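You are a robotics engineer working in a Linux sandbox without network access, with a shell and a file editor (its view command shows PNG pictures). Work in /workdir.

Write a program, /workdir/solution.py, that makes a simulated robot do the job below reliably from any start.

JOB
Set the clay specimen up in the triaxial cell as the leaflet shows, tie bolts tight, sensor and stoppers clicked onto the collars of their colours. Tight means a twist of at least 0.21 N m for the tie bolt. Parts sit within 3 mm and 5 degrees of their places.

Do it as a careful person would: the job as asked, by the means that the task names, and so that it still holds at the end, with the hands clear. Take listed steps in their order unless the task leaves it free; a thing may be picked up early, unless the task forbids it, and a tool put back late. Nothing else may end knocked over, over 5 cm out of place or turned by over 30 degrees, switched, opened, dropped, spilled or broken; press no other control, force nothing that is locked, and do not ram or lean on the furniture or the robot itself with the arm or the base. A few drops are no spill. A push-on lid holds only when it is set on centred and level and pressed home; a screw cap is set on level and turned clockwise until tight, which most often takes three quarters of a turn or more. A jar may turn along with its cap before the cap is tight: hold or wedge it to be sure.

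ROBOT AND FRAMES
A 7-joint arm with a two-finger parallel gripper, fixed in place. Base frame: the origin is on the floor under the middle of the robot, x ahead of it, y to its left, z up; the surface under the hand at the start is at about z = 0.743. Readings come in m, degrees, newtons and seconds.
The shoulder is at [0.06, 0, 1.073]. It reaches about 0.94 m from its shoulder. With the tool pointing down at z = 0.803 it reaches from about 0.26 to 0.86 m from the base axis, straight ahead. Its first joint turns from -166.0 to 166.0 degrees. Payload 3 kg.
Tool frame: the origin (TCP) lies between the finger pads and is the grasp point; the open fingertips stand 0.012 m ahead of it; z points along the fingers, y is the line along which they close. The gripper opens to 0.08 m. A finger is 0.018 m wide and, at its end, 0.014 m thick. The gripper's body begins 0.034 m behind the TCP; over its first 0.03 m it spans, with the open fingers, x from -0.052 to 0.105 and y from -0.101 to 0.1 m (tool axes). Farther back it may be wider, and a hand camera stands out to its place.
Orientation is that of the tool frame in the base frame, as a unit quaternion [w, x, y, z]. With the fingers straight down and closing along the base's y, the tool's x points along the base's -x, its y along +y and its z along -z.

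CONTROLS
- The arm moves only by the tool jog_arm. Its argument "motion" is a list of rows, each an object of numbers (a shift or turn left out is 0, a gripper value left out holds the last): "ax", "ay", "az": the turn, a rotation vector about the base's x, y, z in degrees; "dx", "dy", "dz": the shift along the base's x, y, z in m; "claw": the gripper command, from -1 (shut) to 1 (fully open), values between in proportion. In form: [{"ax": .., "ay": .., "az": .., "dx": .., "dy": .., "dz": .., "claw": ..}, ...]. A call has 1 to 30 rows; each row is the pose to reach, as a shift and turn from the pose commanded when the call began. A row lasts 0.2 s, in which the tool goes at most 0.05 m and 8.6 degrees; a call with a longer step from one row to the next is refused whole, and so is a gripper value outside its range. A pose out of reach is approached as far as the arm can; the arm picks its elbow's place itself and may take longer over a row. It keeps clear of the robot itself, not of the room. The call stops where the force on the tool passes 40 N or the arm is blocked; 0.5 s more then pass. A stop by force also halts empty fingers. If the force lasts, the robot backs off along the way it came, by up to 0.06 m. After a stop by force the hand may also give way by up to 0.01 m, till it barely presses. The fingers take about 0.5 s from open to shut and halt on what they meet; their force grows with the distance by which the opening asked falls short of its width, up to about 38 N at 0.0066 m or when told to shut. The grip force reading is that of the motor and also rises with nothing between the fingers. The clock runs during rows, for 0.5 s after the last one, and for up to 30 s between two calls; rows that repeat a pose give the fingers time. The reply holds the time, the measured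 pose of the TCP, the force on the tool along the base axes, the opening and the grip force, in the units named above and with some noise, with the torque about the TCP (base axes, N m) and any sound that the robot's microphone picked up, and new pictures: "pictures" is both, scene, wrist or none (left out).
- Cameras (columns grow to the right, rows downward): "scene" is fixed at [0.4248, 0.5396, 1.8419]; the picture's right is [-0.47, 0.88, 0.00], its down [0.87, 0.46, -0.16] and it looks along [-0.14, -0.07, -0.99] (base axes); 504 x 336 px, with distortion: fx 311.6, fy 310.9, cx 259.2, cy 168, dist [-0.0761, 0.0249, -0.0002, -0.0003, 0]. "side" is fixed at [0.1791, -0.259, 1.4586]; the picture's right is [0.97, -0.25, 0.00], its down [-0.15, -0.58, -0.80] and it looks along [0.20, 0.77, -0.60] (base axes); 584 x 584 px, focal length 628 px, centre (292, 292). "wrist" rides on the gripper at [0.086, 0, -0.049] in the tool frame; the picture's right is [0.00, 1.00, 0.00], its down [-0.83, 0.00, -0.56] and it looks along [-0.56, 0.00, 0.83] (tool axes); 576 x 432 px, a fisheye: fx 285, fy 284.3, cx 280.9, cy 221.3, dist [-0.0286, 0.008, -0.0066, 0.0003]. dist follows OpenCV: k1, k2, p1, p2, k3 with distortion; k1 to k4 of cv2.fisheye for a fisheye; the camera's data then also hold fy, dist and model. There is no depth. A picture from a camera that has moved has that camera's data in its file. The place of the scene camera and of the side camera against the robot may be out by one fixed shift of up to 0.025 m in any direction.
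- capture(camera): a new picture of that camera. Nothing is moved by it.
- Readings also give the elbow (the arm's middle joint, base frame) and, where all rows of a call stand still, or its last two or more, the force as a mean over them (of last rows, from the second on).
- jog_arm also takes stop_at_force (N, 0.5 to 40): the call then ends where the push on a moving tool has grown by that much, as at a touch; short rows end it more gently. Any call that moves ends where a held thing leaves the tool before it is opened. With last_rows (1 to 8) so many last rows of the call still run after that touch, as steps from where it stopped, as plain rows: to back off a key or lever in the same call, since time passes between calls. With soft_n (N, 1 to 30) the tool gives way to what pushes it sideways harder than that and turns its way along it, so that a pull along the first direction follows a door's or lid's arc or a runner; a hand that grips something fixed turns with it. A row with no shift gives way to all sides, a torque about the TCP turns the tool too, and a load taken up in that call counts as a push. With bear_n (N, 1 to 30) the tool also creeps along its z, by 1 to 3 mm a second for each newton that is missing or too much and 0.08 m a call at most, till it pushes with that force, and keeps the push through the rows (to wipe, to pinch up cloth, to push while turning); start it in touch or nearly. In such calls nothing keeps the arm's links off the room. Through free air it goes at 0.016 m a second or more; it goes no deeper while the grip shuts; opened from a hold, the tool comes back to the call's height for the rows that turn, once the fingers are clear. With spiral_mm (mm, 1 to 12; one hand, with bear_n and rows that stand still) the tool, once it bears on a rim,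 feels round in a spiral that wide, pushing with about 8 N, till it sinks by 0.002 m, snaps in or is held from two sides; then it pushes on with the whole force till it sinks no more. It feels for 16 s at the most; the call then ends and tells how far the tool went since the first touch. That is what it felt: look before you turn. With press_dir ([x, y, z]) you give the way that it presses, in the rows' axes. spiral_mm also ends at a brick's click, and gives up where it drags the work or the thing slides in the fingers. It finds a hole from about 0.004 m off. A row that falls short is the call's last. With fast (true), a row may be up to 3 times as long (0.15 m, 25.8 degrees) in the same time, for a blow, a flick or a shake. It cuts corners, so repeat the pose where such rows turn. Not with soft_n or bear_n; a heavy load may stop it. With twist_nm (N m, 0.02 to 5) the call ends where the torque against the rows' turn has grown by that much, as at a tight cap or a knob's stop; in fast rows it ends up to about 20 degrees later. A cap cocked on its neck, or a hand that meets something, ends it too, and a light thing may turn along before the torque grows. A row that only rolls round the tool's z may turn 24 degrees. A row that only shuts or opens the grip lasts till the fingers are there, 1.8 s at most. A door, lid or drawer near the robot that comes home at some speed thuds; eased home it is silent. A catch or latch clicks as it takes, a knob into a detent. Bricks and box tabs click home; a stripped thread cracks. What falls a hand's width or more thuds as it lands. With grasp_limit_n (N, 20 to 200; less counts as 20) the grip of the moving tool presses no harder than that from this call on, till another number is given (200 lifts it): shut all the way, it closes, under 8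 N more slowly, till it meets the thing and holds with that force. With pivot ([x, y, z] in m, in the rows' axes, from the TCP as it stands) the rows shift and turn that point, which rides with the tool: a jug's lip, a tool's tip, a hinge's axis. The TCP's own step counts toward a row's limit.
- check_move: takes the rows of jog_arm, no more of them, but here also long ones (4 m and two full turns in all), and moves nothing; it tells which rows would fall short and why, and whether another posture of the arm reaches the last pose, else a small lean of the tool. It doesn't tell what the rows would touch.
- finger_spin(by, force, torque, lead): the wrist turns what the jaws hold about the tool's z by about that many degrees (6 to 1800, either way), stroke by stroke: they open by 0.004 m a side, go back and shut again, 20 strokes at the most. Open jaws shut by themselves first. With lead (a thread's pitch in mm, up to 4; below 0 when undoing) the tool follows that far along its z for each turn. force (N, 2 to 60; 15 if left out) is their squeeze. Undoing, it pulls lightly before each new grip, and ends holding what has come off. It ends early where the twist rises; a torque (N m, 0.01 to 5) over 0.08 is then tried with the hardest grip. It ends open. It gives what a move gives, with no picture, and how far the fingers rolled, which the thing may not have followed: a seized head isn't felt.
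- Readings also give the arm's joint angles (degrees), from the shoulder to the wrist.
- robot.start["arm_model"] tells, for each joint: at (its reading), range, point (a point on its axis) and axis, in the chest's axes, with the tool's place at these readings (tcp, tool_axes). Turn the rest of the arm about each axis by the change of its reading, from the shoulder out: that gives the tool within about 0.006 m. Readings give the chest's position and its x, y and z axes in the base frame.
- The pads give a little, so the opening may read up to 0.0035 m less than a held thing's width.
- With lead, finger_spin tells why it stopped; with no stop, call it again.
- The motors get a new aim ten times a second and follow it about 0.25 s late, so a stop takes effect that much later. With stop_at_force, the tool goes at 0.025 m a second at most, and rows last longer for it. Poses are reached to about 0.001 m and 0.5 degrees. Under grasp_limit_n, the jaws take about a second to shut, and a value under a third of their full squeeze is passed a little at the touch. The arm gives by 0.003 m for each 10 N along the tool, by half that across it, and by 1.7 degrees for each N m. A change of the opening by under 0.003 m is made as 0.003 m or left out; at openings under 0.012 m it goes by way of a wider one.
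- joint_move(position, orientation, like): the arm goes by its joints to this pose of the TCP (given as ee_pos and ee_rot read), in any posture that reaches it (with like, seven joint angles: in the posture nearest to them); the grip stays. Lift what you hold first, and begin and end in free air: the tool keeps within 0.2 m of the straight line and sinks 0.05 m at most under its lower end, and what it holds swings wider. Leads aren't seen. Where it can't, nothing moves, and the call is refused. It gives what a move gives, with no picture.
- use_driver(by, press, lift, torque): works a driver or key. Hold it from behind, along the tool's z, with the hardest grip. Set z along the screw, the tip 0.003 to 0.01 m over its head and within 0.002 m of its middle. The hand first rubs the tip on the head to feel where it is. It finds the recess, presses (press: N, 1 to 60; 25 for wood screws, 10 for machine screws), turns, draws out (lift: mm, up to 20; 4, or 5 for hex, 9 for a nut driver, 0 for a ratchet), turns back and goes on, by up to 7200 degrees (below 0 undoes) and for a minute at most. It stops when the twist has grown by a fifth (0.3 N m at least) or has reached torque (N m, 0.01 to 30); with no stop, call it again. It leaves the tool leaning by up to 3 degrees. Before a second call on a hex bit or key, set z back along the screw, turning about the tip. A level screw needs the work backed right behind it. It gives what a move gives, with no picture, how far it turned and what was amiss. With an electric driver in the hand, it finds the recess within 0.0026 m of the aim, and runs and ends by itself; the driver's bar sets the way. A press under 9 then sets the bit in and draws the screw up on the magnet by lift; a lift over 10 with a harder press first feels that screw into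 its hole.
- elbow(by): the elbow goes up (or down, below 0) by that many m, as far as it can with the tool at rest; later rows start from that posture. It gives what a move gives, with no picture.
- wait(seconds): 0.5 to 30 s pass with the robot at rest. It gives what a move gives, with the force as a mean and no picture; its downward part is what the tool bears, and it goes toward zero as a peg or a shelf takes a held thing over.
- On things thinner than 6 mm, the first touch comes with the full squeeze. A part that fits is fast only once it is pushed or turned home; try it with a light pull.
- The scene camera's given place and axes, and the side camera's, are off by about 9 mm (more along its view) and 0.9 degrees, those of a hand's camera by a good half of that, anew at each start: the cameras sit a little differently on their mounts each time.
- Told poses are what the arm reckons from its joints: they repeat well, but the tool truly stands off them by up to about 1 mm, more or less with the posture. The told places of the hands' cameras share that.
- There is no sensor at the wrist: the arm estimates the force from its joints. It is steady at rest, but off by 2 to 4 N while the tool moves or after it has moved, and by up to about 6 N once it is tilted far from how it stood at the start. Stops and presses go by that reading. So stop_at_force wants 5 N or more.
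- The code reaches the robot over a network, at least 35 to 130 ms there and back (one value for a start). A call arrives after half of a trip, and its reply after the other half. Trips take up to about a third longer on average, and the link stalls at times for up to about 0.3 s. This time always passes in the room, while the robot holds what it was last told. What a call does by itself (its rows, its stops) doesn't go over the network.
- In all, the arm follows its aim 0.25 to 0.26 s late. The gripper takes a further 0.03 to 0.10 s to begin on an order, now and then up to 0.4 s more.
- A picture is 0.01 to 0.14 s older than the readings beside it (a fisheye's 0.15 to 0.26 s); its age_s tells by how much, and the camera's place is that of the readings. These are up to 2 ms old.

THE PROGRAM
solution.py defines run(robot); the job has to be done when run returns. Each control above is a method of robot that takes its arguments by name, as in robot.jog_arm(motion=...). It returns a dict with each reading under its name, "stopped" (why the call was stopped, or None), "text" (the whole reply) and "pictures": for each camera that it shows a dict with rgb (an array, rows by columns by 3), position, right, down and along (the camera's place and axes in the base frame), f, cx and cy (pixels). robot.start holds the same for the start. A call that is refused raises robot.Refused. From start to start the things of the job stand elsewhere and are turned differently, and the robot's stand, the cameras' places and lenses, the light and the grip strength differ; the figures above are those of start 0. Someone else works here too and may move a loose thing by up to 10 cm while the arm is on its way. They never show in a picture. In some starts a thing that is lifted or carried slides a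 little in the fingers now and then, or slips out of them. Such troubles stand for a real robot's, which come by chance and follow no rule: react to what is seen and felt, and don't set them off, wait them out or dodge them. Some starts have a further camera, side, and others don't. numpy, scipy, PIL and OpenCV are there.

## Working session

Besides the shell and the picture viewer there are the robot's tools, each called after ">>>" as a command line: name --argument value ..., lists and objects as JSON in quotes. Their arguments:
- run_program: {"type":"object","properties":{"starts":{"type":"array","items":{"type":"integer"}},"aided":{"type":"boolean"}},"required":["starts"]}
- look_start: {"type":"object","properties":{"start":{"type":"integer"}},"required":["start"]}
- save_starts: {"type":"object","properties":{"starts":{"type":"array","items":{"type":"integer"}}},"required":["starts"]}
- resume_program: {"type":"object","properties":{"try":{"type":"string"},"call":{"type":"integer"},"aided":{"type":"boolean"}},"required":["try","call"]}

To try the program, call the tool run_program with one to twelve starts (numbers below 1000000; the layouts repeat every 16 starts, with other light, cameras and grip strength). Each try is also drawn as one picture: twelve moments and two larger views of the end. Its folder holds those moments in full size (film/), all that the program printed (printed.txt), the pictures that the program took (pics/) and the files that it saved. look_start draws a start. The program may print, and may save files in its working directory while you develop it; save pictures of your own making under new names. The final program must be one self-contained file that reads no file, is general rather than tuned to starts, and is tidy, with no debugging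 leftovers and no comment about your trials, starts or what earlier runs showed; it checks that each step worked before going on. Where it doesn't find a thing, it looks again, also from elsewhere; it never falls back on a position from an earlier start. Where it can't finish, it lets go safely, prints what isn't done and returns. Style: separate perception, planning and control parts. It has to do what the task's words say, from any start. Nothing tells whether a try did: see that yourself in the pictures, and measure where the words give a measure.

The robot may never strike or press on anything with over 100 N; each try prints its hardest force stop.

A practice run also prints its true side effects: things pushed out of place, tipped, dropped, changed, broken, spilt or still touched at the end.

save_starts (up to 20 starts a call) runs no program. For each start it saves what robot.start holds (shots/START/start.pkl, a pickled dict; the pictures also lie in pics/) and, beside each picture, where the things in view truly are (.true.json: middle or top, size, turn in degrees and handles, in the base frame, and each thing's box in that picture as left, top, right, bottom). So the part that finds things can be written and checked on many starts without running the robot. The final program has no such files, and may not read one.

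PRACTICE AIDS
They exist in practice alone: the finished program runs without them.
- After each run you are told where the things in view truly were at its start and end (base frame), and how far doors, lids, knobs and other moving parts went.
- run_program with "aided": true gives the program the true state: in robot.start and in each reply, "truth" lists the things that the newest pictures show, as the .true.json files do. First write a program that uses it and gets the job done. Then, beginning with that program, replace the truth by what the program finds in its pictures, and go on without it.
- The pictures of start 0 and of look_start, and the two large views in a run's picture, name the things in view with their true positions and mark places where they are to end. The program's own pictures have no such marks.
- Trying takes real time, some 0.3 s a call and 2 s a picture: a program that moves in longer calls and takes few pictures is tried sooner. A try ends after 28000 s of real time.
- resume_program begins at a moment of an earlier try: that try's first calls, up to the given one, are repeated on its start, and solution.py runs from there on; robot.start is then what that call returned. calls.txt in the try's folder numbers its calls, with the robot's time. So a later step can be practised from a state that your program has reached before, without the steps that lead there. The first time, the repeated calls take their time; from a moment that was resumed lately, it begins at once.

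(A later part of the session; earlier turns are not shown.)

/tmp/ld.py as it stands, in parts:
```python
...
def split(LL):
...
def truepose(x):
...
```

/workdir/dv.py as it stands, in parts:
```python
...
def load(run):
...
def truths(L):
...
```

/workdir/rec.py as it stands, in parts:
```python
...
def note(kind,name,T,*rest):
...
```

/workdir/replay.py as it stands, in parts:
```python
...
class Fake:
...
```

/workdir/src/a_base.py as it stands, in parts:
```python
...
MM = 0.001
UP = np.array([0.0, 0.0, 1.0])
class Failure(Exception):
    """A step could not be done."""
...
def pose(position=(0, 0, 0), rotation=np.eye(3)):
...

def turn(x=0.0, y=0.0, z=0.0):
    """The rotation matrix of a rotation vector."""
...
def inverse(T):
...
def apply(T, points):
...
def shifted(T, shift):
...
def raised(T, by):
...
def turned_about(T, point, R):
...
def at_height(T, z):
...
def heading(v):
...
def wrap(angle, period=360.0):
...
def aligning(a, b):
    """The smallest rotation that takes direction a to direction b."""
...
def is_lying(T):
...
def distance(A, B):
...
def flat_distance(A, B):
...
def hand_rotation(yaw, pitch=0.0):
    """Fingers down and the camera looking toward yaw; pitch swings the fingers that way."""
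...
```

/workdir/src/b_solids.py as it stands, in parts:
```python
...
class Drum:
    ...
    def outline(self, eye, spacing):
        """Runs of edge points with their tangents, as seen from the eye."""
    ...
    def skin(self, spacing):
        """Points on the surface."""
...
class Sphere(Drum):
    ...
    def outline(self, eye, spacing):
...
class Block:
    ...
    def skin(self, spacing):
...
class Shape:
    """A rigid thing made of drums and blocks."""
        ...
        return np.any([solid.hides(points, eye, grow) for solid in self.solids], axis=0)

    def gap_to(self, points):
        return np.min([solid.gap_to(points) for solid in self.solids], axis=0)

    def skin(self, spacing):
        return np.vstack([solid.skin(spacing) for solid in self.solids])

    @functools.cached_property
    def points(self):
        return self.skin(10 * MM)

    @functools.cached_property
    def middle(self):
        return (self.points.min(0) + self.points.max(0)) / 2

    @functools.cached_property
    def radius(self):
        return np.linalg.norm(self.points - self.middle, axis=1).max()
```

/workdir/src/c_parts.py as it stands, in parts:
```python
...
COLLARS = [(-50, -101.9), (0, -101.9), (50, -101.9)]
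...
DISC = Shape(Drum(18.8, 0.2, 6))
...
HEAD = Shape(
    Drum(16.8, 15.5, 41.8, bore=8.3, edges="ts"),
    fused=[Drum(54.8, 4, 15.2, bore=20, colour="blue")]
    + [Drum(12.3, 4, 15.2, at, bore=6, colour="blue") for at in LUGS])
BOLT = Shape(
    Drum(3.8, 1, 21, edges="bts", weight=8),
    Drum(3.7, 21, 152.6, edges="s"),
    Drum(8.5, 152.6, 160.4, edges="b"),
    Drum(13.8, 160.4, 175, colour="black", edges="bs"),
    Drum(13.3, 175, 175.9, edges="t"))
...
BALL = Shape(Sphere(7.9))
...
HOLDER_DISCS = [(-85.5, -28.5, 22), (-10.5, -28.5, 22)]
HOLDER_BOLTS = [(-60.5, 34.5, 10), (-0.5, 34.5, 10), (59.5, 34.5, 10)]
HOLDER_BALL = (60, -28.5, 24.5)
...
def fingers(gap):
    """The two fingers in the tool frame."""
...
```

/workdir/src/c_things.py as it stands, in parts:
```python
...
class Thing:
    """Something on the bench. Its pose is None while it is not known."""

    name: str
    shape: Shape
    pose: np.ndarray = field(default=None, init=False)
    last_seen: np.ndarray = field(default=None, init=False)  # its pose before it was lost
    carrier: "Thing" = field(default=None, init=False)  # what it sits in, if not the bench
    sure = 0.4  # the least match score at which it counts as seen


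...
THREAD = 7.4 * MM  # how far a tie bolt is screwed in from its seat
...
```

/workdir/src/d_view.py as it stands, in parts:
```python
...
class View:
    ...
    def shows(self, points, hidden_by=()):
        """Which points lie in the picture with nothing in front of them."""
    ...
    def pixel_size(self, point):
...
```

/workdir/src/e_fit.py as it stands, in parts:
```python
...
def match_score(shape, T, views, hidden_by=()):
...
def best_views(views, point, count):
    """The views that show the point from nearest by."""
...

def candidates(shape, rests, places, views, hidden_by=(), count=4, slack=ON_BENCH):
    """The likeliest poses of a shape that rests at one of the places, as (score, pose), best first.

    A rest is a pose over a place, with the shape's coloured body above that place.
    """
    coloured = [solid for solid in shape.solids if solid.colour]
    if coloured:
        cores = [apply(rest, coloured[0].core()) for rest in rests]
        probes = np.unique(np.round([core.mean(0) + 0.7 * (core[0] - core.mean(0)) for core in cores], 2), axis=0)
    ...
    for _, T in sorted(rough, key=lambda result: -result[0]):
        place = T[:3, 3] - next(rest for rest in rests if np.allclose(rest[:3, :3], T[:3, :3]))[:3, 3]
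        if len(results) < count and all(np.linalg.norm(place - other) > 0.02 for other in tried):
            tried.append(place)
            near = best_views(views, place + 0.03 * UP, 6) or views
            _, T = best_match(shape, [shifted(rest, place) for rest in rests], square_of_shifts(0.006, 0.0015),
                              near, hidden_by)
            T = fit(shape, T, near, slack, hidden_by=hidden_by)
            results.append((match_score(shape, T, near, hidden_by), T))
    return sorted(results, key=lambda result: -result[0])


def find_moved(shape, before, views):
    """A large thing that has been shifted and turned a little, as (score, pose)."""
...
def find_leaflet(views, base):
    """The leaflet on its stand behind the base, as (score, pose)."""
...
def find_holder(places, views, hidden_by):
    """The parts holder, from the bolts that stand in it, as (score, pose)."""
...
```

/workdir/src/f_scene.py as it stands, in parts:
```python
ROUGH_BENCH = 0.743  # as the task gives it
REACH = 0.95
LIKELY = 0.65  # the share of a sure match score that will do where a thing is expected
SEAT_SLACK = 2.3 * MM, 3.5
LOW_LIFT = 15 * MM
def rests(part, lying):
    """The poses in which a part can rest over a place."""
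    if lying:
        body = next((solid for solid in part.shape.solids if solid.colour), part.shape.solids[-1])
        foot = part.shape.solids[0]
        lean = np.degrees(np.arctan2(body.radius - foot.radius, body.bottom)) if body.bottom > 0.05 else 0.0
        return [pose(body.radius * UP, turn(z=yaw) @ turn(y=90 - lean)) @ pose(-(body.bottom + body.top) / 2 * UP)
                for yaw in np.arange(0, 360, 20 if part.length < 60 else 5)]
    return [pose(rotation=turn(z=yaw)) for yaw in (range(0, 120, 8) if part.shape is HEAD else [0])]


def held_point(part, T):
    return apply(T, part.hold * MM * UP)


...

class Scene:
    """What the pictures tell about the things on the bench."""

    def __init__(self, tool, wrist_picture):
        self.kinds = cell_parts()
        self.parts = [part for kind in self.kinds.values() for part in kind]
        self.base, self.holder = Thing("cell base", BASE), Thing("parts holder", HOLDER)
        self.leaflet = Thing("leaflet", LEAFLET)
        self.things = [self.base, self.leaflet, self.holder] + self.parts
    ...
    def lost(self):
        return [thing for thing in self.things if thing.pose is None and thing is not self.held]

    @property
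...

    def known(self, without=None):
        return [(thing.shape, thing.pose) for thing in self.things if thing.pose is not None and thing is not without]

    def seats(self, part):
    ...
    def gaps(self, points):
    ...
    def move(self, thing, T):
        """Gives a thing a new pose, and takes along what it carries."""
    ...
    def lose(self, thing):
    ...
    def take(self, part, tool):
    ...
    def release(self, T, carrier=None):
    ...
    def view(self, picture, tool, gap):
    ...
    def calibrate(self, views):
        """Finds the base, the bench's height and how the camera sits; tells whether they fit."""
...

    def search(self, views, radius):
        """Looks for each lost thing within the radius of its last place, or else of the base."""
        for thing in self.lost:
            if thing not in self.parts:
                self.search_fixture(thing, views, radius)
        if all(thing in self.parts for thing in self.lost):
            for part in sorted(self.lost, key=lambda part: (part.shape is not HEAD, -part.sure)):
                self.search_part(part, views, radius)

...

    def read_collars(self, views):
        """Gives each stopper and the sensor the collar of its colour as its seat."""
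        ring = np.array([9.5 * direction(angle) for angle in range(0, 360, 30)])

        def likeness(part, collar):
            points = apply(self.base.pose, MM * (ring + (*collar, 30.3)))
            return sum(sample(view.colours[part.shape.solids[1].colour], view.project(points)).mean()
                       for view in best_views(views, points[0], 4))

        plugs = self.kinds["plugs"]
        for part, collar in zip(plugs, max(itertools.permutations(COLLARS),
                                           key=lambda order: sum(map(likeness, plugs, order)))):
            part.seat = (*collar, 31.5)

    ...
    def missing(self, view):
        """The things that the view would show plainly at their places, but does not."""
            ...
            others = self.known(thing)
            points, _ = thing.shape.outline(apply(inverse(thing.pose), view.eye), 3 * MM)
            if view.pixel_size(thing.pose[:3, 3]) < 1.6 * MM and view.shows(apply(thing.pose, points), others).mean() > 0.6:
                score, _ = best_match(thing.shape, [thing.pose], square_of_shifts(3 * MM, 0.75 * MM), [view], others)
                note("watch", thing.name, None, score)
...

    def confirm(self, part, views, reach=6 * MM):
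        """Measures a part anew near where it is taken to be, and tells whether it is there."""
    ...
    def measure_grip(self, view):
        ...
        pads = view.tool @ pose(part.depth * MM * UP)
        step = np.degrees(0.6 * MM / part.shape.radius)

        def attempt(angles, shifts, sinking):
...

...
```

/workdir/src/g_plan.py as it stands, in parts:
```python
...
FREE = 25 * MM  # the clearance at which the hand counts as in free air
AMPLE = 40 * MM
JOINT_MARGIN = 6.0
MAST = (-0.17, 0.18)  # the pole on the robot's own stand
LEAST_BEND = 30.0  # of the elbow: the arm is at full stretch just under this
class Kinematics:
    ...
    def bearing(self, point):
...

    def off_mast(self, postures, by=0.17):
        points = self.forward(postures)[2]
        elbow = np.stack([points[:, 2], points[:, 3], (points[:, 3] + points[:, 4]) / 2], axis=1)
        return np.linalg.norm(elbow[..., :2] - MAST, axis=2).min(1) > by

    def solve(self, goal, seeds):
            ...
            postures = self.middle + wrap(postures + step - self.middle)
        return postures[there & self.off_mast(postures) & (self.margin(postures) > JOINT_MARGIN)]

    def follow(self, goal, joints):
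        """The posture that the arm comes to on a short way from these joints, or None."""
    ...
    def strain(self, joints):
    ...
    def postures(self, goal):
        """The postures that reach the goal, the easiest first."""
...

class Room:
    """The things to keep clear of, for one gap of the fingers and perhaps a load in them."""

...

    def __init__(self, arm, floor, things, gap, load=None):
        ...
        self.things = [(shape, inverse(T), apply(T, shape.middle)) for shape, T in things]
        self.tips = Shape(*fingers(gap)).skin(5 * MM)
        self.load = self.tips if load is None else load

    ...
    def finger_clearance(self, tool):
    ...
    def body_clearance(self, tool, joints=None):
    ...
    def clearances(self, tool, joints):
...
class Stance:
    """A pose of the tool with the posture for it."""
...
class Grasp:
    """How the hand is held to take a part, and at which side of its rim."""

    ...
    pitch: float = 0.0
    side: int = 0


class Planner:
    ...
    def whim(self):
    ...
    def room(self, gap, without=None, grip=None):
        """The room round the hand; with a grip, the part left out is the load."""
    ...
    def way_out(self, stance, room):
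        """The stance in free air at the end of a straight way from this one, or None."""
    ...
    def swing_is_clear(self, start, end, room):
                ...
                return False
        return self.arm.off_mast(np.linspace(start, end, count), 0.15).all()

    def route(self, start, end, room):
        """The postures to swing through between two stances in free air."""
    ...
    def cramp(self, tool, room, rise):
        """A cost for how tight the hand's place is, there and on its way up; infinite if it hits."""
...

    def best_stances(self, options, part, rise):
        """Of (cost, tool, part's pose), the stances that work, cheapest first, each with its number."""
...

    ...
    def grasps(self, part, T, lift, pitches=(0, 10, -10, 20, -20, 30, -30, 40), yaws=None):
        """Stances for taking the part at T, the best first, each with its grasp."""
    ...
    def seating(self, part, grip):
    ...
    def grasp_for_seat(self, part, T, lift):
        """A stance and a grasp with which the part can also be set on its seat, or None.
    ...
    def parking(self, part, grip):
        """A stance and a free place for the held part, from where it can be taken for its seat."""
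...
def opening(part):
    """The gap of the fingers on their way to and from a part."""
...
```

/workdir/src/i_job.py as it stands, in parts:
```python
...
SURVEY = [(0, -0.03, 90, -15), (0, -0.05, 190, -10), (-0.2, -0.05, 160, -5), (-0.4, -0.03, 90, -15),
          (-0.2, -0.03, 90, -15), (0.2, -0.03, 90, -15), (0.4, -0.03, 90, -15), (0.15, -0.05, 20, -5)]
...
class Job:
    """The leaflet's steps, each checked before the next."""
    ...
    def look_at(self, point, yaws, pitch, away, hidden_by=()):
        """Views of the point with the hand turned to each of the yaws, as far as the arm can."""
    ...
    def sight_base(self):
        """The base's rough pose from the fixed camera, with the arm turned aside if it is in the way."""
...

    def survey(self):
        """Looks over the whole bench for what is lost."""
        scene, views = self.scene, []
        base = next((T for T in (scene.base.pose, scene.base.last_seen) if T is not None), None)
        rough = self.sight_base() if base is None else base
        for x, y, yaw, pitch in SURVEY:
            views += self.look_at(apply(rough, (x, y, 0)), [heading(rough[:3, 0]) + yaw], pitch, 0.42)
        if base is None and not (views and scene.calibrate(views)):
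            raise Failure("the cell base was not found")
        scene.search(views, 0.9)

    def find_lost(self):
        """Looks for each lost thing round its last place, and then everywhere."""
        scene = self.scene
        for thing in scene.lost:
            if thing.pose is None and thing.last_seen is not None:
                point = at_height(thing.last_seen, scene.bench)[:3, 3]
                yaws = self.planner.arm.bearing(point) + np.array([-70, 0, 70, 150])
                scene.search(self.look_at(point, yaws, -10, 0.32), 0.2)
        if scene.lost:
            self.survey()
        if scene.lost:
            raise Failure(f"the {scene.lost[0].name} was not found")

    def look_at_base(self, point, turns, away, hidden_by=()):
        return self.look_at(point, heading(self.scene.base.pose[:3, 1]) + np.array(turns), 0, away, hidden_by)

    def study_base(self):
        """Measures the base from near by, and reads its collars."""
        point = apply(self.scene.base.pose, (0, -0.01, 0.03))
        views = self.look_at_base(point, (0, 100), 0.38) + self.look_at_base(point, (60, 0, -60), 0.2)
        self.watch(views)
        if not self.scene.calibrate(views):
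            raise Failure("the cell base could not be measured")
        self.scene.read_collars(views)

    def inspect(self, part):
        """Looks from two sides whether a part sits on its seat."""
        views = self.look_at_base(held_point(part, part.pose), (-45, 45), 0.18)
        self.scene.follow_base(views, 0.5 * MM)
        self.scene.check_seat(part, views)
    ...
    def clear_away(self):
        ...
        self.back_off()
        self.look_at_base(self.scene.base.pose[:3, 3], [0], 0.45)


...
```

View /workdir/tmp/a.png

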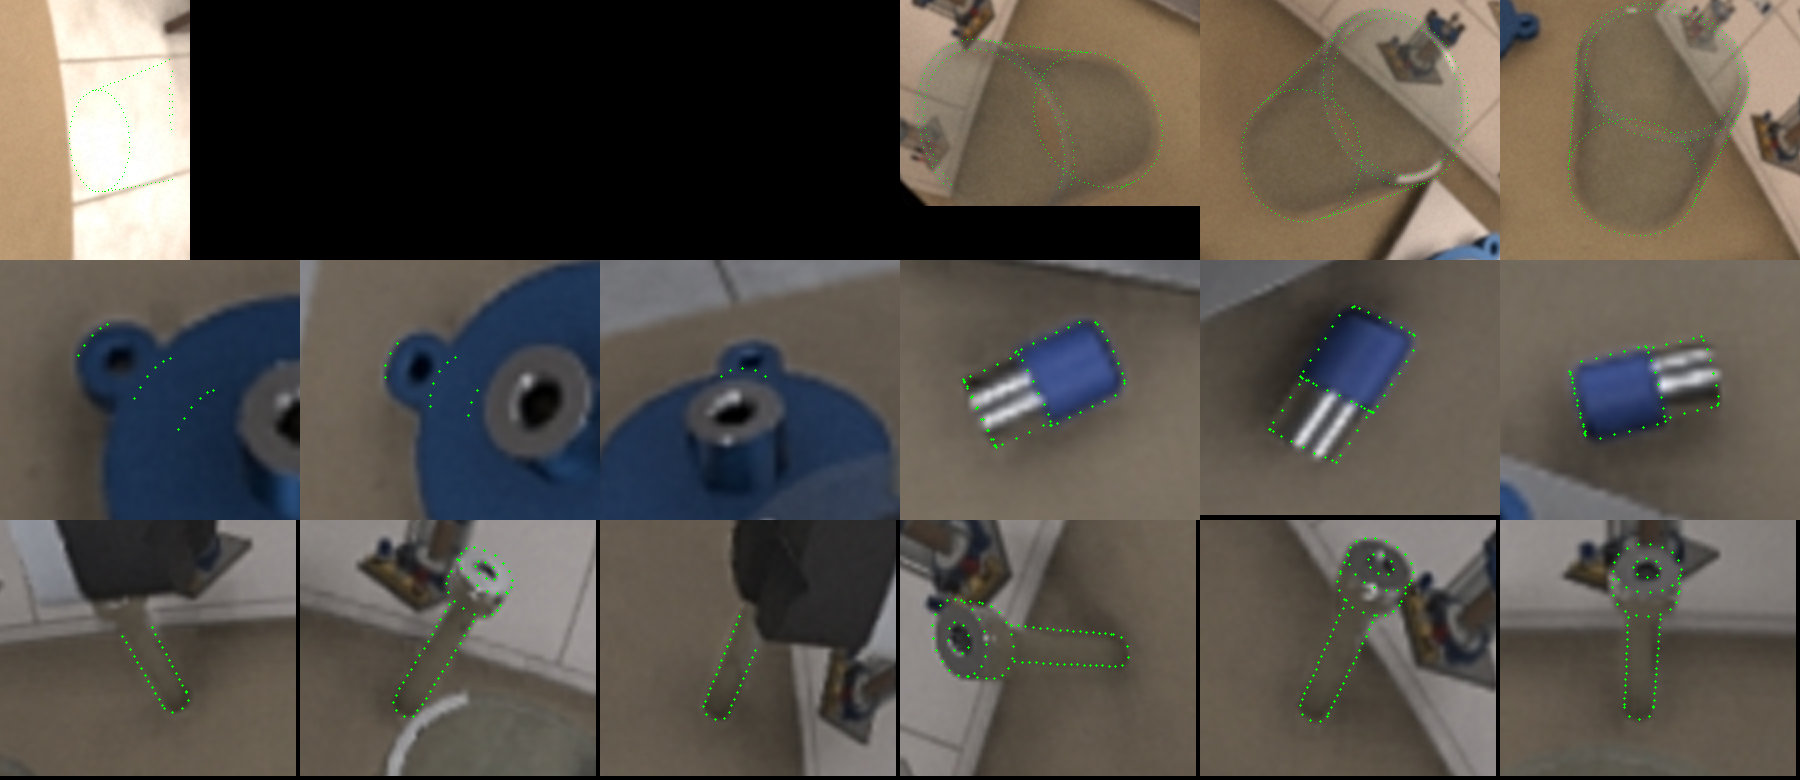

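```bash
cd /workdir && python3 - <<'E'
p='src/e_fit.py'; s=open(p).read()
s=s.replace('''def candidates(shape''','''def share_shown(shape, T, view, hidden_by):
    points, _ = shape.outline(apply(inverse(T), view.eye), 3 * MM)
    return view.shows(apply(T, points), hidden_by).mean()


def candidates(shape''')
s=s.replace('''            results.append((match_score(shape, T, near, hidden_by), T))
    return sorted(results''','''            evidence = sum(share_shown(shape, T, view, hidden_by) for view in near)
            results.append((match_score(shape, T, near, hidden_by) * min(evidence / 2, 1.0), T))
    return sorted(results''')
open(p,'w').write(s)

p='src/f_scene.py'; s=open(p).read()
a=s.index("    def search(self, views, radius):"); b=s.index("    def read_collars")
s=s[:a]+'''    def search(self, thing, views, radius):
        """Looks for a lost thing within the radius of where it was last seen."""
        if thing in self.parts:
            score, T = self.likeliest(thing, views, self.places(thing.last_seen[:3, 3], radius))
        else:
            score, T = find_moved(thing.shape, thing.last_seen, views)
        note("search", thing.name, T, score)
        if score > thing.sure:
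            self.move(thing, T)
            self.spots.append(T[:2, 3])

    def likeliest(self, part, views, places):
        """The best match for a part that stands or lies at one of the places, as (score, pose)."""
        found = [(0.0, None)]
        mostly_lies = part in self.kinds["plugs"]
        for lying in (mostly_lies, not mostly_lies)[:1 + part.rolls]:
            if found[0][0] < 1.25 * part.sure:
                found += candidates(part.shape, rests(part, lying), places, views, self.known())
                found.sort(key=lambda result: -result[0])
        note("likeliest", part.name, found[0][1], found[0][0], *found[1:2][0] if found[1:] else ())
        return found[0]

    def find_furnishings(self, views):
        """Finds the leaflet, and the holder with the parts in it."""
        if self.leaflet.pose is None:
            score, T = find_leaflet(views, self.base.pose)
            self.leaflet.pose = T if score > self.leaflet.sure else None
        if self.holder.pose is None and self.holder.last_seen is None:
            places = self.places(self.base.pose[:3, 3], SPREAD)
            score, T = find_holder(places[places[:, 2] < self.bench + MM], views, self.known())
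            if score > self.holder.sure:
                self.holder.pose = T
                self.read_holder(views)

    def read_holder(self, views):
        parts = [part for part in self.parts if part.shape in (DISC, BOLT, BALL)]
        for part, place in zip(parts, HOLDER_DISCS + HOLDER_BOLTS + [HOLDER_BALL]):
            part.pose, part.carrier = self.holder.pose @ pose(MM * np.array(place)), self.holder
        for part in parts:
            if part.shape is not BALL and not self.confirm(part, best_views(views, part.pose[:3, 3], 4) or views):
                self.lose(part)

    def guess(self, views):
        """Notes for each lost part where on the whole bench a closer look is most worth while."""
        parts = self.lost
        for part in parts:
            score, T = self.likeliest(part, views, self.places(self.base.pose[:3, 3], SPREAD))
            part.pose = T if score > LIKELY * part.sure else None
        for part in parts:
            self.lose(part)

'''+s[b:]
s=s.replace('''        return [thing for thing in self.things if thing.pose is None and thing is not self.held]
''','''        """The things whose place is not known, the plainest first."""
        lost = [thing for thing in self.things if thing.pose is None and thing is not self.held]
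        return sorted(lost, key=lambda thing: (thing in self.parts, thing.shape is not HEAD, -thing.sure))
''')
s=s.replace("REACH = 0.95\n","REACH = 0.98\nSPREAD = 0.7  # how far from the base the parts are looked for\n")
s=s.replace('''            points, _ = thing.shape.outline(apply(inverse(thing.pose), view.eye), 3 * MM)
            if view.pixel_size(thing.pose[:3, 3]) < 1.6 * MM and view.shows(apply(thing.pose, points), others).mean() > 0.6:
''','''            near = view.pixel_size(thing.pose[:3, 3]) < 1.6 * MM
            if near and share_shown(thing.shape, thing.pose, view, others) > 0.6:
''')
s=s.replace("for yaw in np.arange(0, 360, 20 if part.length < 60 else 5)]","for yaw in range(0, 180 if part.reversible else 360, 20 if part.length < 60 else 5)]")
open(p,'w').write(s)

p='src/i_job.py'; s=open(p).read()
a=s.index("    def survey(self):"); b=s.index("    def look_at_base")
s=s[:a]+'''    def survey(self):
        """Views of the whole bench, from which the large things on it are found."""
        scene, views = self.scene, []
        base = scene.base.last_seen if scene.base.pose is None else scene.base.pose
        rough = self.sight_base() if base is None else base
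        for x, y, yaw, pitch in SURVEY:
            views += self.look_at(apply(rough, (x, y, 0)), [heading(rough[:3, 0]) + yaw], pitch, 0.42)
        if views and base is None:
            scene.calibrate(views)
        if views and scene.base.pose is not None:
            scene.find_furnishings(views)
        if scene.lost and not (views and scene.lost[0] in scene.parts):
            raise Failure(f"the {scene.lost[0].name} was not found")
        return views

    def look_closer(self, radius):
        """Looks for each lost thing round its last place; gives the views."""
        scene, views = self.scene, []
        for thing in scene.lost:
            if thing.last_seen is not None:
                point = at_height(thing.last_seen, scene.bench + 0.02)[:3, 3]
                near = [view for view in best_views(views, point, 4) if view.pixel_size(point) < 1.2 * MM]
                if len(near) < 3:
                    near = self.look_at(point, self.planner.arm.bearing(point) + np.array([70, 0, -70]), -5, 0.25)
                    views += near
                if near and (thing not in scene.parts or scene.lost[0] in scene.parts):
                    scene.search(thing, near, radius)
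        return views

    def find_lost(self):
        """Looks for what is lost, near by at first and then everywhere."""
        scene, views = self.scene, self.look_closer(0.2)
        if scene.lost:
            views += self.survey()
        for _ in range(2):
            scene.guess(views)
            views += self.look_closer(0.04)
        if scene.lost:
            raise Failure(f"the {scene.lost[0].name} was not found")

'''+s[b:]
s=s.replace('''        self.look_at_base(self.scene.base.pose[:3, 3], [0], 0.45)
''','''        if self.scene.base.pose is not None:
            self.look_at_base(self.scene.base.pose[:3, 3], [0], 0.5)
''')
open(p,'w').write(s)

p='src/g_plan.py'; s=open(p).read()
s=s.replace("def off_mast(self, postures, by=0.17):","def mast_gap(self, postures):").replace("axis=2).min(1) > by","axis=2).min(1)").replace("self.off_mast(postures)","(self.mast_gap(postures) > 0.17)")
s=s.replace("        return self.arm.off_mast(np.linspace(start, end, count), 0.15).all()\n","        gaps = self.arm.mast_gap(np.linspace(start, end, count))\n        return gaps.min() > min(gaps[0], 0.17) - 0.03\n")
open(p,'w').write(s)
E
cat > /tmp/plan.py <<'E'
exec(open('/tmp/ld.py').read())
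def truth_scene(d):
    LL=load('runs/'+d); j=Job(Fake(LL,0)); S=j.scene; tr=truths(LL[:45])
    x=tr['cell base'][0]; S.bench=x['foot_top_z'][0]
    for t,off in ((S.base,(0,-21,23)),(S.holder,(0,0,22.5)),(S.leaflet,(0,96.6,132.5))):
        if t.name in tr: x=tr[t.name][0]; t.pose=at_height(pose(x['centre'],turn(z=x['yaw']))@pose(-MM*np.array(off)),S.bench)
    if S.holder.pose is None:
        b=tr['steel ball'][0]; S.holder.pose=at_height(pose(b['centre'],turn(z=b['yaw']-90))@pose(-MM*np.array(HOLDER_BALL)),S.bench)
    for p,pl in zip([p for p in S.parts if p.shape in (DISC,BOLT,BALL)],HOLDER_DISCS+HOLDER_BOLTS+[HOLDER_BALL]): p.pose,p.carrier=S.holder.pose@pose(MM*np.array(pl)),S.holder
    for p in S.lost: p.pose=truepose(tr[p.name][0]); S.spots.append(p.pose[:2,3])
    for p,c in zip(S.kinds['plugs'],COLLARS): p.seat=(*c,31.5)
    return j
D={0:'012_start0',**{s:f'007_start{s}' for s in (1,2,4,5,6,9,10,12,14,15)},**{s:f'016_start{s}' for s in (3,7,8,11,13)}}
if __name__=='__main__':
  for s in map(int,sys.argv[1:]):
    j=truth_scene(D[s]); S=j.scene; PL=j.planner; o=[]; t0=time.time(); cur=[j.arm.stance]
    def go(st,room):
        a=PL.way_out(cur[0],room); b=PL.way_out(st,room)
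        try: PL.route(a,b,room)
        except Exception as e: o.append('NOROUTE(%s)'%type(e).__name__)
        cur[0]=st
    for p in S.parts:
        lift=S.lift(p); pl=PL.grasp_for_seat(p,p.pose,lift); nm=p.name.split()[-1][:4] if 'stopper' not in p.name else p.name[:3]
        if pl is None:
            pl=next(PL.grasps(p,p.pose,lift),None)
            if pl is None: o.append(nm+':NOGRASP')
            else:
                go(pl[0],PL.room(opening(p))); S.take(p,pl[0].tool); pk=PL.parking(p,S.grip)
                if pk is None: o.append(nm+':NOPARK'); S.release(p.last_seen); pl=None
                else: S.release(pk[1]); o.append(nm+':park%d/%dcm'%(pl[1].pitch,100*distance(p.pose,p.last_seen))); pl=PL.grasp_for_seat(p,p.pose,lift)
        if pl:
            go(pl[0],PL.room(opening(p))); S.take(p,pl[0].tool); st,seat=PL.seating(p,S.grip)
            up=lambda st,h:Stance(raised(st.tool,h),PL.arm.follow(raised(st.tool,h),st.joints))
            cur[0]=up(pl[0],lift); go(up(st,p.rise*MM),PL.room(p.width*MM,p,S.grip)); cur[0]=st
            c=PL.room(opening(p),p); cl=min(c.body_clearance(pl[0].tool),c.body_clearance(st.tool))/MM
            if pl[1].pitch or cl<8: o.append('%s:%d c%.0f s%.1f'%(nm,pl[1].pitch,cl,max(PL.arm.strain(st.joints),PL.arm.strain(pl[0].joints))))
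            S.held=None
        p.pose,p.carrier=S.seats(p)[0],S.base
        if p.shape is BOLT: p.pose=raised(p.pose,-THREAD)
    print(s,'%ds'%(time.time()-t0),' | '.join(o),flush=True)
E
export OMP_NUM_THREADS=1 OPENBLAS_NUM_THREADS=1; (timeout 550 python3 /tmp/plan.py 0 1 2 3 4 5 6 7 > /tmp/p1 2>&1 &  timeout 550 python3 /tmp/plan.py 8 9 10 11 12 13 14 15 > /tmp/p2 2>&1; wait); cat /tmp/p1 /tmp/p2
```

```text
0 17s disc:10 c23 s0.1 | disc:10 c19 s0.1 | head:10 c40 s0.1 | blu:-48 c9 s2.7 | NOROUTE(Failure) | sens:park0/54cm | NOROUTE(Failure) | sens:-48 c9 s2.1 | red:-48 c9 s0.9
1 18s disc:10 c23 s0.1 | disc:10 c18 s0.0 | plat:NOGRASP | 3:10 c40 s0.0 | blu:-48 c9 s1.5 | sens:-48 c9 s1.2 | NOROUTE(Failure) | red:park0/53cm | red:-48 c9 s2.2
2 405s disc:10 c21 s0.1 | spec:20 c13 s0.7 | disc:10 c19 s0.1 | 1:NOPARK | blu:park10/50cm | NOROUTE(Failure) | blu:-48 c9 s1.7 | sens:NOGRASP | red:-48 c9 s2.1
3 17s disc:10 c15 s0.0 | disc:10 c19 s0.0 | plat:10 c10 s0.1 | head:20 c40 s0.7 | blu:-52 c3 s3.4 | sens:-48 c9 s1.2 | red:-48 c9 s1.0
8 16s disc:10 c22 s0.2 | disc:10 c18 s0.0 | head:10 c40 s0.8 | blu:-48 c7 s2.9 | sens:-48 c9 s1.2 | red:-48 c9 s1.1
9 21s disc:10 c18 s0.1 | spec:NOGRASP | disc:10 c18 s0.1 | head:20 c40 s0.1 | 1:10 c28 s0.1 | 2:10 c36 s0.1 | NOROUTE(Failure) | blu:-48 c9 s1.8 | sens:park0/65cm | sens:-48 c9 s3.4 | red:park0/17cm | red:-48 c9 s3.4
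10 20s disc:10 c22 s0.2 | disc:10 c14 s0.0 | head:20 c40 s1.1 | blu:park0/48cm | blu:-48 c9 s3.9 | sens:-48 c2 s1.3 | red:park0/34cm | red:-48 c9 s3.9
11 17s disc:10 c17 s0.0 | disc:10 c18 s0.0 | head:10 c40 s0.0 | NOROUTE(Failure) | blu:-48 c9 s2.6 | sens:park0/57cm | sens:-48 c9 s2.5 | red:-48 c9 s3.0
12 19s disc:10 c22 s0.2 | disc:10 c18 s0.2 | blu:park0/45cm | blu:-48 c9 s3.4 | sens:-48 c9 s1.2 | red:NOGRASP
13 16s disc:10 c23 s0.2 | disc:10 c18 s0.1 | head:20 c40 s0.3 | pist:10 c36 s0.0 | blu:NOGRASP | sens:park0/60cm | sens:-48 c9 s3.9 | red:-48 c9 s1.0
14 18s disc:10 c21 s0.0 | disc:10 c19 s0.0 | wall:20 c31 s0.1 | pist:10 c40 s0.0 | blu:-48 c9 s2.9 | sens:-48 c4 s1.9 | red:-48 c9 s2.3
15 15s disc:10 c23 s0.2 | disc:10 c18 s0.0 | wall:10 c34 s0.6 | blu:-48 c8 s2.7 | sens:-48 c9 s1.3 | red:-48 c9 s0.9
```

```bash
cd /workdir && python3 - <<'E'
p='src/f_scene.py'; s=open(p).read()
a=s.index("def held_point"); b=s.index("class Scene")
s=s[:a]+'''def held_point(part, T, by_ends=False):
    return apply(T, (part.length / 2 if by_ends else part.hold) * MM * UP)


def is_by_ends(grip):
    """Whether the fingers close along the part's axis. A grip is its pose in the tool's frame."""
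    return abs(grip[1, 2]) > 0.7


def span(part, grip):
    """The gap of the fingers when they hold the part."""
    return (part.length if is_by_ends(grip) else part.width) * MM


def squared_up(part, grip):
    """The grip after the flat pads have centred the part between them."""
    axis, point = grip[:3, 2], held_point(part, grip, is_by_ends(grip))
    grip = turned_about(grip, point, aligning(axis, axis * ((0, 1, 0) if is_by_ends(grip) else (1, 0, 1))))
    return shifted(grip, (0, np.sign(point[1]) * part.rim * MM - point[1], 0))


'''+s[b:]
s=s.replace('''        step = np.degrees(0.6 * MM / part.shape.radius)
''','''        swing_shows = part.shape is not BALL and not is_by_ends(self.grip)
        step = np.degrees(0.6 * MM / part.shape.radius) if swing_shows else 360
''')
open(p,'w').write(s)

p='src/g_plan.py'; s=open(p).read()
s=s.replace('''    side: int = 0
''','''    side: int = 0
    by_ends: bool = False
''').replace('''"""How the hand is held to take a part, and at which side of its rim."""''','''"""How the hand is held to take a part: across it, at one side of its rim, or by its ends."""''')
s=s.replace("AMPLE = 40 * MM\n","AMPLE = 40 * MM\nPLAY = 12 * MM  # how much wider than a part the fingers are on their way to and from it\n")
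i=s.index("    def best_stances(")
s=s[:i]+'''    def best_stances(self, options, part, rise, ignored=None):
        """Of (cost, tool, part's pose), the stances that work, cheapest first, each with its number."""
        queue = [(option[0] + self.whim(), number, 0) for number, option in enumerate(options)]
        heapq.heapify(queue)
        others = self.scene.known(part, ignored)
        room = functools.partial(Room, self.arm, self.scene.floor)
        while queue:
            cost, number, stage = heapq.heappop(queue)
            _, tool, T = options[number]
            grip = inverse(tool) @ T
            if stage == 0:
                cost += self.cramp(tool, room(others, span(part, grip) + PLAY), rise)
            elif stage == 1:
                cost += min(map(self.arm.strain, self.arm.postures(tool)), default=np.inf)
            else:
                empty = room(others + [(part.shape, T)], span(part, grip) + PLAY)
                loaded = room(others, span(part, grip), apply(grip, part.shape.points))
                stance = empty.clearances(tool, None).min() > 0.5 * MM and self.stance(tool, empty, loaded, rise)
                if stance:
                    yield stance, number
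                continue
            if np.isfinite(cost):
                heapq.heappush(queue, (cost, number, stage + 1))

    def grasp_pose(self, part, T, grasp):
        """The tool's pose for a grasp; the hand is set square to the axis of a lying part."""
        R = hand_rotation(grasp.yaw + is_lying(T) * wrap(heading(T[:3, 2]) - grasp.yaw, 90), grasp.pitch)
        point = held_point(part, T, grasp.by_ends)
        tool = pose(point + MM * (grasp.side * part.rim * R[:, 1] - part.depth * R[:, 2]), R)
        lowest = apply(tool, finger_skin(0))[:, 2].min()
        return raised(tool, max(0.0, self.scene.bench + 2 * MM - lowest))

    def takings(self, part, T, lift, grasps, ignored=None):
        """Stances for taking the part at T, the best first, each with its grasp."""
        bearing = self.arm.bearing(T[:3, 3])
        options = [(abs(grasp.pitch - grasps[0].pitch) / 10 + abs(wrap(grasp.yaw - bearing)) / 360 + grasp.by_ends,
                    self.grasp_pose(part, T, grasp), T) for grasp in grasps]
        return ((stance, grasps[number]) for stance, number in self.best_stances(options, part, lift, ignored))

    def settings(self, part, grip, places, rise):
        """Stances for setting the held part at the places, the best first, each with its place."""
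        options = [(0.0, place @ inverse(grip), place) for place in places]
        return ((stance, places[number]) for stance, number in self.best_stances(options, part, rise))

    def seating(self, part, grip, ignored=None):
        options = [(0.0, seat @ inverse(grip), seat) for seat in self.scene.seats(part)]
        return next(((stance, options[number][2])
                     for stance, number in self.best_stances(options, part, part.rise * MM, ignored)), None)

    def taking_for_seat(self, part, T, lift, ignored=None):
        """A stance and a grasp with which the part can also be set on its seat, or None."""
        tried = set()
        for stance, grasp in self.takings(part, T, lift, raising_grasps(part, T), ignored):
            likeness = grasp.pitch, grasp.side, grasp.yaw % (360 / len(part.turns))
            if likeness not in tried and self.seating(part, inverse(stance.tool) @ T, ignored):
                return stance, grasp
            tried.add(likeness)
        return None

    def taking_aside(self, part, ignored=None):
        return next(self.takings(part, part.pose, self.scene.lift(part), plain_grasps(part, part.pose), ignored), None)

    def next_pick(self, part):
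        """What to take so as to get the part to its seat, as (part, stance, grasp).

        That is the part itself, or else a neighbour that leaves the hand no room at it.
        """
        plan = self.taking_for_seat(part, part.pose, self.scene.lift(part))
        if plan:
            return part, *plan
        loose = [other for other in self.scene.parts if other.carrier is None and other is not part]
        for other in sorted(loose, key=lambda other: distance(other.pose, part.pose)):
            if flat_distance(other.pose, self.scene.seats(part)[0]) < 0.2 and self.blocks_seat(other, part):
                return other, *self.taking_aside(other)
        plan = self.taking_aside(part)
        if plan:
            return part, *plan
        for other in sorted(loose, key=lambda other: distance(other.pose, part.pose))[:3]:
            plan = self.taking_aside(part, other) and self.taking_aside(other)
            if plan:
                return other, *plan
        raise Failure(f"the hand has no room at the {part.name}")

    def blocks_seat(self, other, part):
        return False

    def free_spots(self, part):
        """Spots between those where parts have stood, the roomiest and handiest first."""
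        corners = np.array(self.scene.spots)
        spots = np.unique(np.round((corners[:, None] + 2 * corners).reshape(-1, 2) / 0.06), axis=0) * 0.02
        spots = np.c_[spots, np.full(len(spots), self.scene.bench)]
        costs = (0.4 / np.maximum(self.scene.gaps(spots + 8 * MM * UP) - part.shape.radius / 2, MM)
                 + np.abs(np.linalg.norm((spots - self.arm.shoulder)[:, :2], axis=1) - 0.55) / 0.1
                 + np.linalg.norm(spots - part.last_seen[:3, 3], axis=1) / 0.3)
        return spots[np.argsort(costs + [self.whim() for _ in costs])]

    def parking(self, part, grip, off=None):
        """A stance and a free place for the held part, from where it can be taken for its seat."""
        lying = is_lying(part.last_seen)
        turned = rests(part, True) if lying else [pose(rotation=turn(z=yaw)) for yaw in range(0, 360, 30)]
        spots = [spot for spot in self.free_spots(part) if off is None or np.linalg.norm(spot - off) > 0.18]
        for spot in spots[:8]:
            places = [shifted(rest, spot) for rest in turned]
            for stance, place in itertools.islice(self.settings(part, grip, places, LOW_LIFT), 8):
                if not lying or self.taking_for_seat(part, place, LOW_LIFT):
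                    return stance, place
        return None


def plain_grasps(part, T):
    """The grasps from above, the upright ones first."""
    pitches, sides = (0, 10, -10, 20, -20, 30, -30, 40), (1, -1) if part.rim else (0,)
    if not is_lying(T):
        return [Grasp(*choice) for choice in itertools.product(range(0, 360, 15), pitches, sides)]
    return [Grasp(heading(T[:3, 2]) + angle, pitch, side, angle % 180 > 0)
            for angle, pitch, side in itertools.product(range(0, 360, 90 if part.length < 60 else 180), pitches, sides)]


def raising_grasps(part, T):
    """The grasps for standing the part up: a lying one is taken aslant, and the hand then leans the other way."""
    if not is_lying(T):
        return plain_grasps(part, T)
    return [Grasp(heading(T[:3, 2]), pitch, side) for pitch in (-52, -48) for side in ((1, -1) if part.rim else (0,))]


'''
s=s.replace("self.tips = Shape(*fingers(gap)).skin(5 * MM)","self.tips = finger_skin(round(gap, 3))")
s=s.replace('''class Room:''','''@functools.cache
def finger_skin(gap):
    return Shape(*fingers(gap)).skin(5 * MM)


class Room:''')
open(p,'w').write(s)
p='src/f_scene.py'; s=open(p).read()
s=s.replace("def known(self, without=None):","def known(self, *without):").replace("is not None and thing is not without]","is not None and thing not in without]")
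open(p,'w').write(s)

p='/tmp/plan.py'; s=open(p).read()
s=s[:s.index("    def go(")]+'''    def go(st,room,w):
        a=PL.way_out(cur[0],room); b=PL.way_out(st,room)
        try: PL.route(a,b,room)
        except Exception as e: o.append('NOROUTE(%s %s %s)'%(w,a and a.joints.round(),b and b.joints.round()))
        cur[0]=st
    up=lambda st,h:Stance(raised(st.tool,h),PL.arm.follow(raised(st.tool,h),st.joints))
    nm=lambda p:p.name.split()[-1][:4] if 'stopper' not in p.name else p.name[:3]
    for p in S.parts:
        for k in range(4):
            try: q,st0,g=PL.next_pick(p)
            except Failure: o.append(nm(p)+':NOGRASP'); break
            lift=S.lift(q); gap=span(q,inverse(st0.tool)@q.pose); go(st0,PL.room(gap+PLAY),'to '+nm(q)); S.take(q,st0.tool); cur[0]=up(st0,lift)
            pl=q is p and PL.seating(p,S.grip); c=PL.room(gap+PLAY,q)
            if not pl:
                pk=PL.parking(q,S.grip,None if q is p else p.pose[:3,3])
                if pk is None: o.append(nm(q)+':NOPARK'); S.release(q.last_seen); break
                go(up(pk[0],.015),PL.room(gap,q,S.grip),'park'); cur[0]=pk[0]
                S.release(pk[1]); o.append(nm(q)+':park%s%d/%dcm c%.0f'%('E'*g.by_ends,g.pitch,100*distance(q.pose,q.last_seen),c.body_clearance(st0.tool)/MM)); continue
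            st,seat=pl; go(up(st,p.rise*MM),PL.room(gap,p,S.grip),'seat '+nm(p)); cur[0]=st
            cl=min(c.body_clearance(st0.tool),c.body_clearance(st.tool))/MM
            if abs(g.pitch)>10 or cl<8: o.append('%s:%d c%.0f s%.1f/%.1f'%(nm(p),g.pitch,cl,PL.arm.strain(st0.joints),PL.arm.strain(st.joints)))
            S.held=None; break
        p.pose,p.carrier=S.seats(p)[0],S.base
        if p.shape is BOLT: p.pose=raised(p.pose,-THREAD)
    print(s,'%ds'%(time.time()-t0),' | '.join(o),flush=True)
'''
open(p,'w').write(s)
E
cat > /tmp/pl.sh <<'E'
cd /workdir; export OMP_NUM_THREADS=1 OPENBLAS_NUM_THREADS=1; echo ${@:-0 1 2 3 4 5 6 7 8 9 10 11 12 13 14 15} | xargs -n1 -P2 timeout 150 python3 /tmp/plan.py 2>&1
E
bash /tmp/pl.sh
```

```text
0 17s blu:-48 c9 s0.5/2.7 | NOROUTE(to sens [  82.   23.  -14.  124. -143.    8. -203.] [ 56.  15.   0. 148.   0.  17. -79.]) | sens:park0/14cm c25 | sens:-48 c9 s0.1/1.2 | red:-48 c9 s0.8/0.9
1 31s wall:park0/18cm c40 | wall:park0/0cm c40 | wall:park0/0cm c40 | wall:park0/0cm c40 | blu:-48 c9 s0.9/1.5 | sens:-48 c9 s1.2/1.2 | NOROUTE(to red [  -0.   21.    7.  126.  128.   12. -143.] [-16.  38.   0. 108.   0.  35.  13.]) | red:park0/14cm c36 | red:-48 c9 s0.4/0.6
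2 21s spec:20 c13 s0.7/0.1 | blu:parkE0/43cm c19 | NOROUTE(seat blu [ 64.  46.   6.  99. 110.  21.  44.] [  54.   32.    0.  112.  134.    8. -141.]) | blu:-48 c9 s1.1/1.3 | sens:parkE0/35cm c14 | sens:-48 c9 s1.2/1.2 | red:-48 c9 s2.1/0.6
3 16s head:20 c40 s0.7/0.1 | blu:-52 c3 s3.4/1.9 | sens:-48 c9 s0.4/1.2 | red:-48 c9 s1.0/0.8
4 16s head:20 c40 s0.0/0.2 | blu:-48 c9 s0.7/2.1 | sens:-48 c9 s0.6/1.1 | red:-48 c4 s0.8/0.7
5 20s blu:-48 c9 s3.0/3.0 | NOROUTE(to sens [  80.   25.    1.  124. -153.   12. -201.] [ 76.  19.  -0. 139.  -0.  22. -36.]) | sens:parkE0/28cm c11 | NOROUTE(seat sens [103.  57.  21.  79. -58.  85. -35.] [  70.   11.   11.  132.  102.   13. -120.]) | sens:-48 c9 s1.0/1.2 | red:park0/9cm c40 | red:-48 c9 s1.3/0.8
6 17s wall:20 c31 s0.2/0.0 | blu:NOGRASP | NOROUTE(to sens [ -23.   16.   -0.  102.    0.   62. -114.] [-48.  14.   9. 150. 102.  40.  21.]) | sens:-48 c9 s1.1/1.3 | red:-48 c9 s1.1/0.6
7 18s blu:-48 c9 s1.2/2.4 | sens:-48 c9 s0.1/1.2 | red:-48 c9 s1.0/0.9
8 16s blu:-48 c7 s1.2/2.9 | sens:-48 c9 s0.2/1.2 | red:-48 c9 s1.1/0.9
10 19s head:20 c40 s1.1/0.1 | blu:park0/44cm c33 | blu:-48 c9 s0.4/1.5 | sens:-48 c2 s0.9/1.3 | red:park0/30cm c14 | red:-48 c9 s0.4/0.9
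9 27s wall:park0/38cm c40 | wall:park0/6cm c40 | head:20 c40 s0.1/0.0 | NOROUTE(seat blu [38. 49.  2. 88.  3. 91.  5.] [  96.   32.  -23.  116.  132.   12. -125.]) | blu:-48 c9 s0.1/1.8 | sens:park0/11cm c38 | sens:-48 c9 s2.9/1.1 | NOROUTE(seat red [ 73.  27.  -0. 131.  -0.  23.   7.] [ 31.  47.   8. 106.  80.  89.  28.]) | red:0 c6 s0.0/0.8
11 16s NOROUTE(seat pist [ 42.  20.   0. 131.  -0.  29. -48.] [53. 18. -0. 98. -0. 63. 85.]) | blu:-48 c9 s2.4/2.6 | red:-48 c9 s3.0/0.9
12 24s blu:park0/39cm c5 | NOROUTE(seat blu [102.  50.  -7.  84.  32.  93.  23.] [  94.   16.  -10.  134. -149.    9. -201.]) | blu:-52 c4 s0.4/2.9 | sens:-48 c9 s0.5/1.2 | red:parkE10/15cm c8 | NOROUTE(seat red [ 99.  38.  21. 113. -70.  68. -32.] [  62.   -2.    5.  148.   73.   40. -128.]) | red:-48 c9 s1.1/0.9
13 17s head:20 c40 s0.0/0.3 | blu:NOGRASP | sens:park0/10cm c40 | sens:-48 c9 s0.5/1.8 | red:-48 c9 s0.4/1.0
14 19s wall:20 c31 s0.1/0.0 | blu:-48 c9 s1.1/2.9 | sens:-48 c4 s1.9/1.2 | red:-48 c9 s2.3/0.9
15 16s blu:-48 c8 s1.8/2.7 | sens:-48 c9 s1.3/1.2 | red:-48 c9 s0.4/0.9
```

```bash
cd /workdir && cat > /tmp/t5.py <<'E'
__name__='x'; exec(open('/tmp/plan.py').read())
np.set_printoptions(precision=0)
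for s in (6,13,12):
    j=truth_scene(D[s]); S=j.scene; PL=j.planner; p=S.parts[-3]; B=inverse(S.base.pose)
    print(s,'mid',apply(B@p.pose,[0,0,.019])/MM,'axis',round(heading((B@p.pose)[:3,2])),'holder corners',apply(B@S.holder.pose,[[-.135,-.06,0],[-.135,.06,0],[-.121,.014,0]])/MM)
    for stage in (0,1):
        if stage:
            for q in S.parts[:-3]: q.pose=S.seats(q)[0]
        o=[]
        for g in plain_grasps(p,p.pose):
            if g.pitch in (0,20,-20):
                T=PL.grasp_pose(p,p.pose,g); r=PL.room(span(p,inverse(T)@p.pose)+PLAY,p)
                o.append('%d/%d:%.0f,%.0f,%.0f'%(wrap(g.yaw-heading(S.base.pose[:3,0])),g.pitch,r.finger_clearance(T)/MM,r.body_clearance(T)/MM,min(r.body_clearance(raised(T,h)) for h in np.arange(0,.2,.02))/MM))
        print('  ',stage,*o,bool(PL.taking_aside(p)))
for s in (1,9):
    j=truth_scene(D[s]); S=j.scene; PL=j.planner; B=inverse(S.base.pose)
    print([(p.name[-5:],(B@p.pose)[:2,3]/MM) for p in S.parts if not p.carrier],(B@S.leaflet.pose)[:2,3]/MM)
    p=S.parts[3 if s==1 else 1]
    for q in S.parts[:S.parts.index(p)]: q.pose,q.carrier=S.seats(q)[0],S.base
    q,st,g=PL.next_pick(p); S.take(q,st.tool); print(apply(B,PL.free_spots(q)[:6])[:,:2]/MM); pk=PL.parking(q,S.grip,p.pose[:3,3]); S.release(pk[1]); print(q.name,(B@q.pose)[:2,3]/MM,PL.taking_aside(p) is not None,PL.taking_for_seat(p,p.pose,.015) is not None)
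E
python3 /tmp/t5.py | tr -d '\n' | sed 's/True/True\n/g;s/False/False\n/g'
```

```text
Traceback (most recent call last):
  File "/tmp/t5.py", line 1, in <module>
    __name__='x'; exec(open('/tmp/plan.py').read())
                  ~~~~^^^^^^^^^^^^^^^^^^^^^^^^^^^^^
  File "<string>", line 1, in <module>
  File "<string>", line 1, in <module>
  File "<string>", line 5, in <module>
  File "/workdir/solution.py", line 397, in <module>
    @dataclass(eq=False)
     ~~~~~~~~~^^^^^^^^^^
AttributeError: 'NoneType' object has no attribute '__dict__'. Did you mean: '__dir__'?
```

```bash
cd /workdir && sed -i 's/carrier: "Thing" = field(default=None, init=False)  # what it sits in/carrier: object = field(default=None, init=False)  # the thing that it sits in/' src/c_things.py && python3 /tmp/t5.py | tr -d '\n' | sed 's/True/True\n/g;s/False/False\n/g'
```

```text
6 mid [120.   1.  11.] axis -107 holder corners [[185. -41.   0.] [187.  79.   0.] [200.  33.   0.]]   0 -107/0:2,4,4 -107/20:2,6,6 -107/-20:2,-3,-3 -17/0:2,13,13 -17/20:2,-4,-4 -17/-20:2,18,18 73/0:2,4,4 73/20:2,-4,-4 73/-20:2,13,13 163/0:2,18,18 163/20:2,-1,-1 163/-20:2,9,9 True
   1 -107/0:2,-8,-8 -107/20:2,-2,-6 -107/-20:2,-9,-9 -17/0:2,-5,-5 -17/20:2,-5,-7 -17/-20:2,-2,-4 73/0:2,-8,-8 73/20:2,-9,-9 73/-20:2,-2,-6 163/0:2,12,6 163/20:2,2,2 163/-20:2,-7,-7 False
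13 mid [112. -51.  11.] axis 126 holder corners [[153.  69.   0.] [184. 185.   0.] [185. 137.   0.]]   0 126/0:-3,2,2 126/20:-3,2,2 126/-20:-2,8,8 -144/0:2,15,15 -144/20:0,24,24 -144/-20:2,7,7 -54/0:-3,2,2 -54/20:-2,-4,-4 -54/-20:-3,2,2 36/0:2,11,11 36/20:2,-5,-5 36/-20:0,24,24 True
   1 126/0:-3,-4,-7 126/20:-3,2,-2 126/-20:-2,-4,-6 -144/0:2,-2,-7 -144/20:0,3,-1 -144/-20:2,-16,-16 -54/0:-3,-4,-6 -54/20:-2,-6,-6 -54/-20:-3,-3,-4 36/0:2,-2,-7 36/20:2,-16,-16 36/-20:0,3,-1 False
12 mid [127. -76.  11.] axis 137 holder corners [[ 225. -136.    0.] [ 184.  -23.    0.] [ 213.  -61.    0.]]   0 137/0:2,2,2 137/20:2,-5,-5 137/-20:2,-1,-2 -133/0:2,12,12 -133/20:2,-3,-3 -133/-20:2,7,7 -43/0:2,2,2 -43/20:2,-3,-3 -43/-20:2,-5,-5 47/0:2,11,11 47/20:2,6,6 47/-20:2,-2,-2 True
   1 137/0:2,5,5 137/20:2,-5,-5 137/-20:2,-4,-6 -133/0:2,-2,-7 -133/20:2,-3,-4 -133/-20:2,-4,-6 -43/0:2,-3,-6 -43/20:2,-9,-9 -43/-20:2,-5,-6 47/0:2,-2,-7 47/20:2,-4,-6 47/-20:2,-2,-4 True
[('cimen', array([-184., -158.])), ('laten', array([-328.,   71.])), (' wall', array([-191.,   27.])), (' head', array([-320., -124.])), ('iston', array([ 231., -194.])), ('opper', array([  34., -182.])), ('ensor', array([ 312., -175.])), ('opper', array([195., -66.]))] [-79. 124.][[-182.   24.] [-180. -157.] [-197.  -18.] [-162.   27.] [-194.  -38.] [-187.  -97.]]cell wall [-180. -157.] False
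 False
[('cimen', array([-170.,   58.])), ('laten', array([-222., -195.])), (' wall', array([-162.,  -57.])), (' head', array([-324.,  -30.])), ('iston', array([120.,  84.])), ('opper', array([ 222., -185.])), ('ensor', array([ 407., -110.])), ('opper', array([ -65., -188.]))] [-85. 126.][[ 223.  -55.] [-187.  -97.] [ 167.  -83.] [-173.  -55.] [ 124. -182.] [ 153.  -13.]]cell wall [223. -55.] True
 True
```

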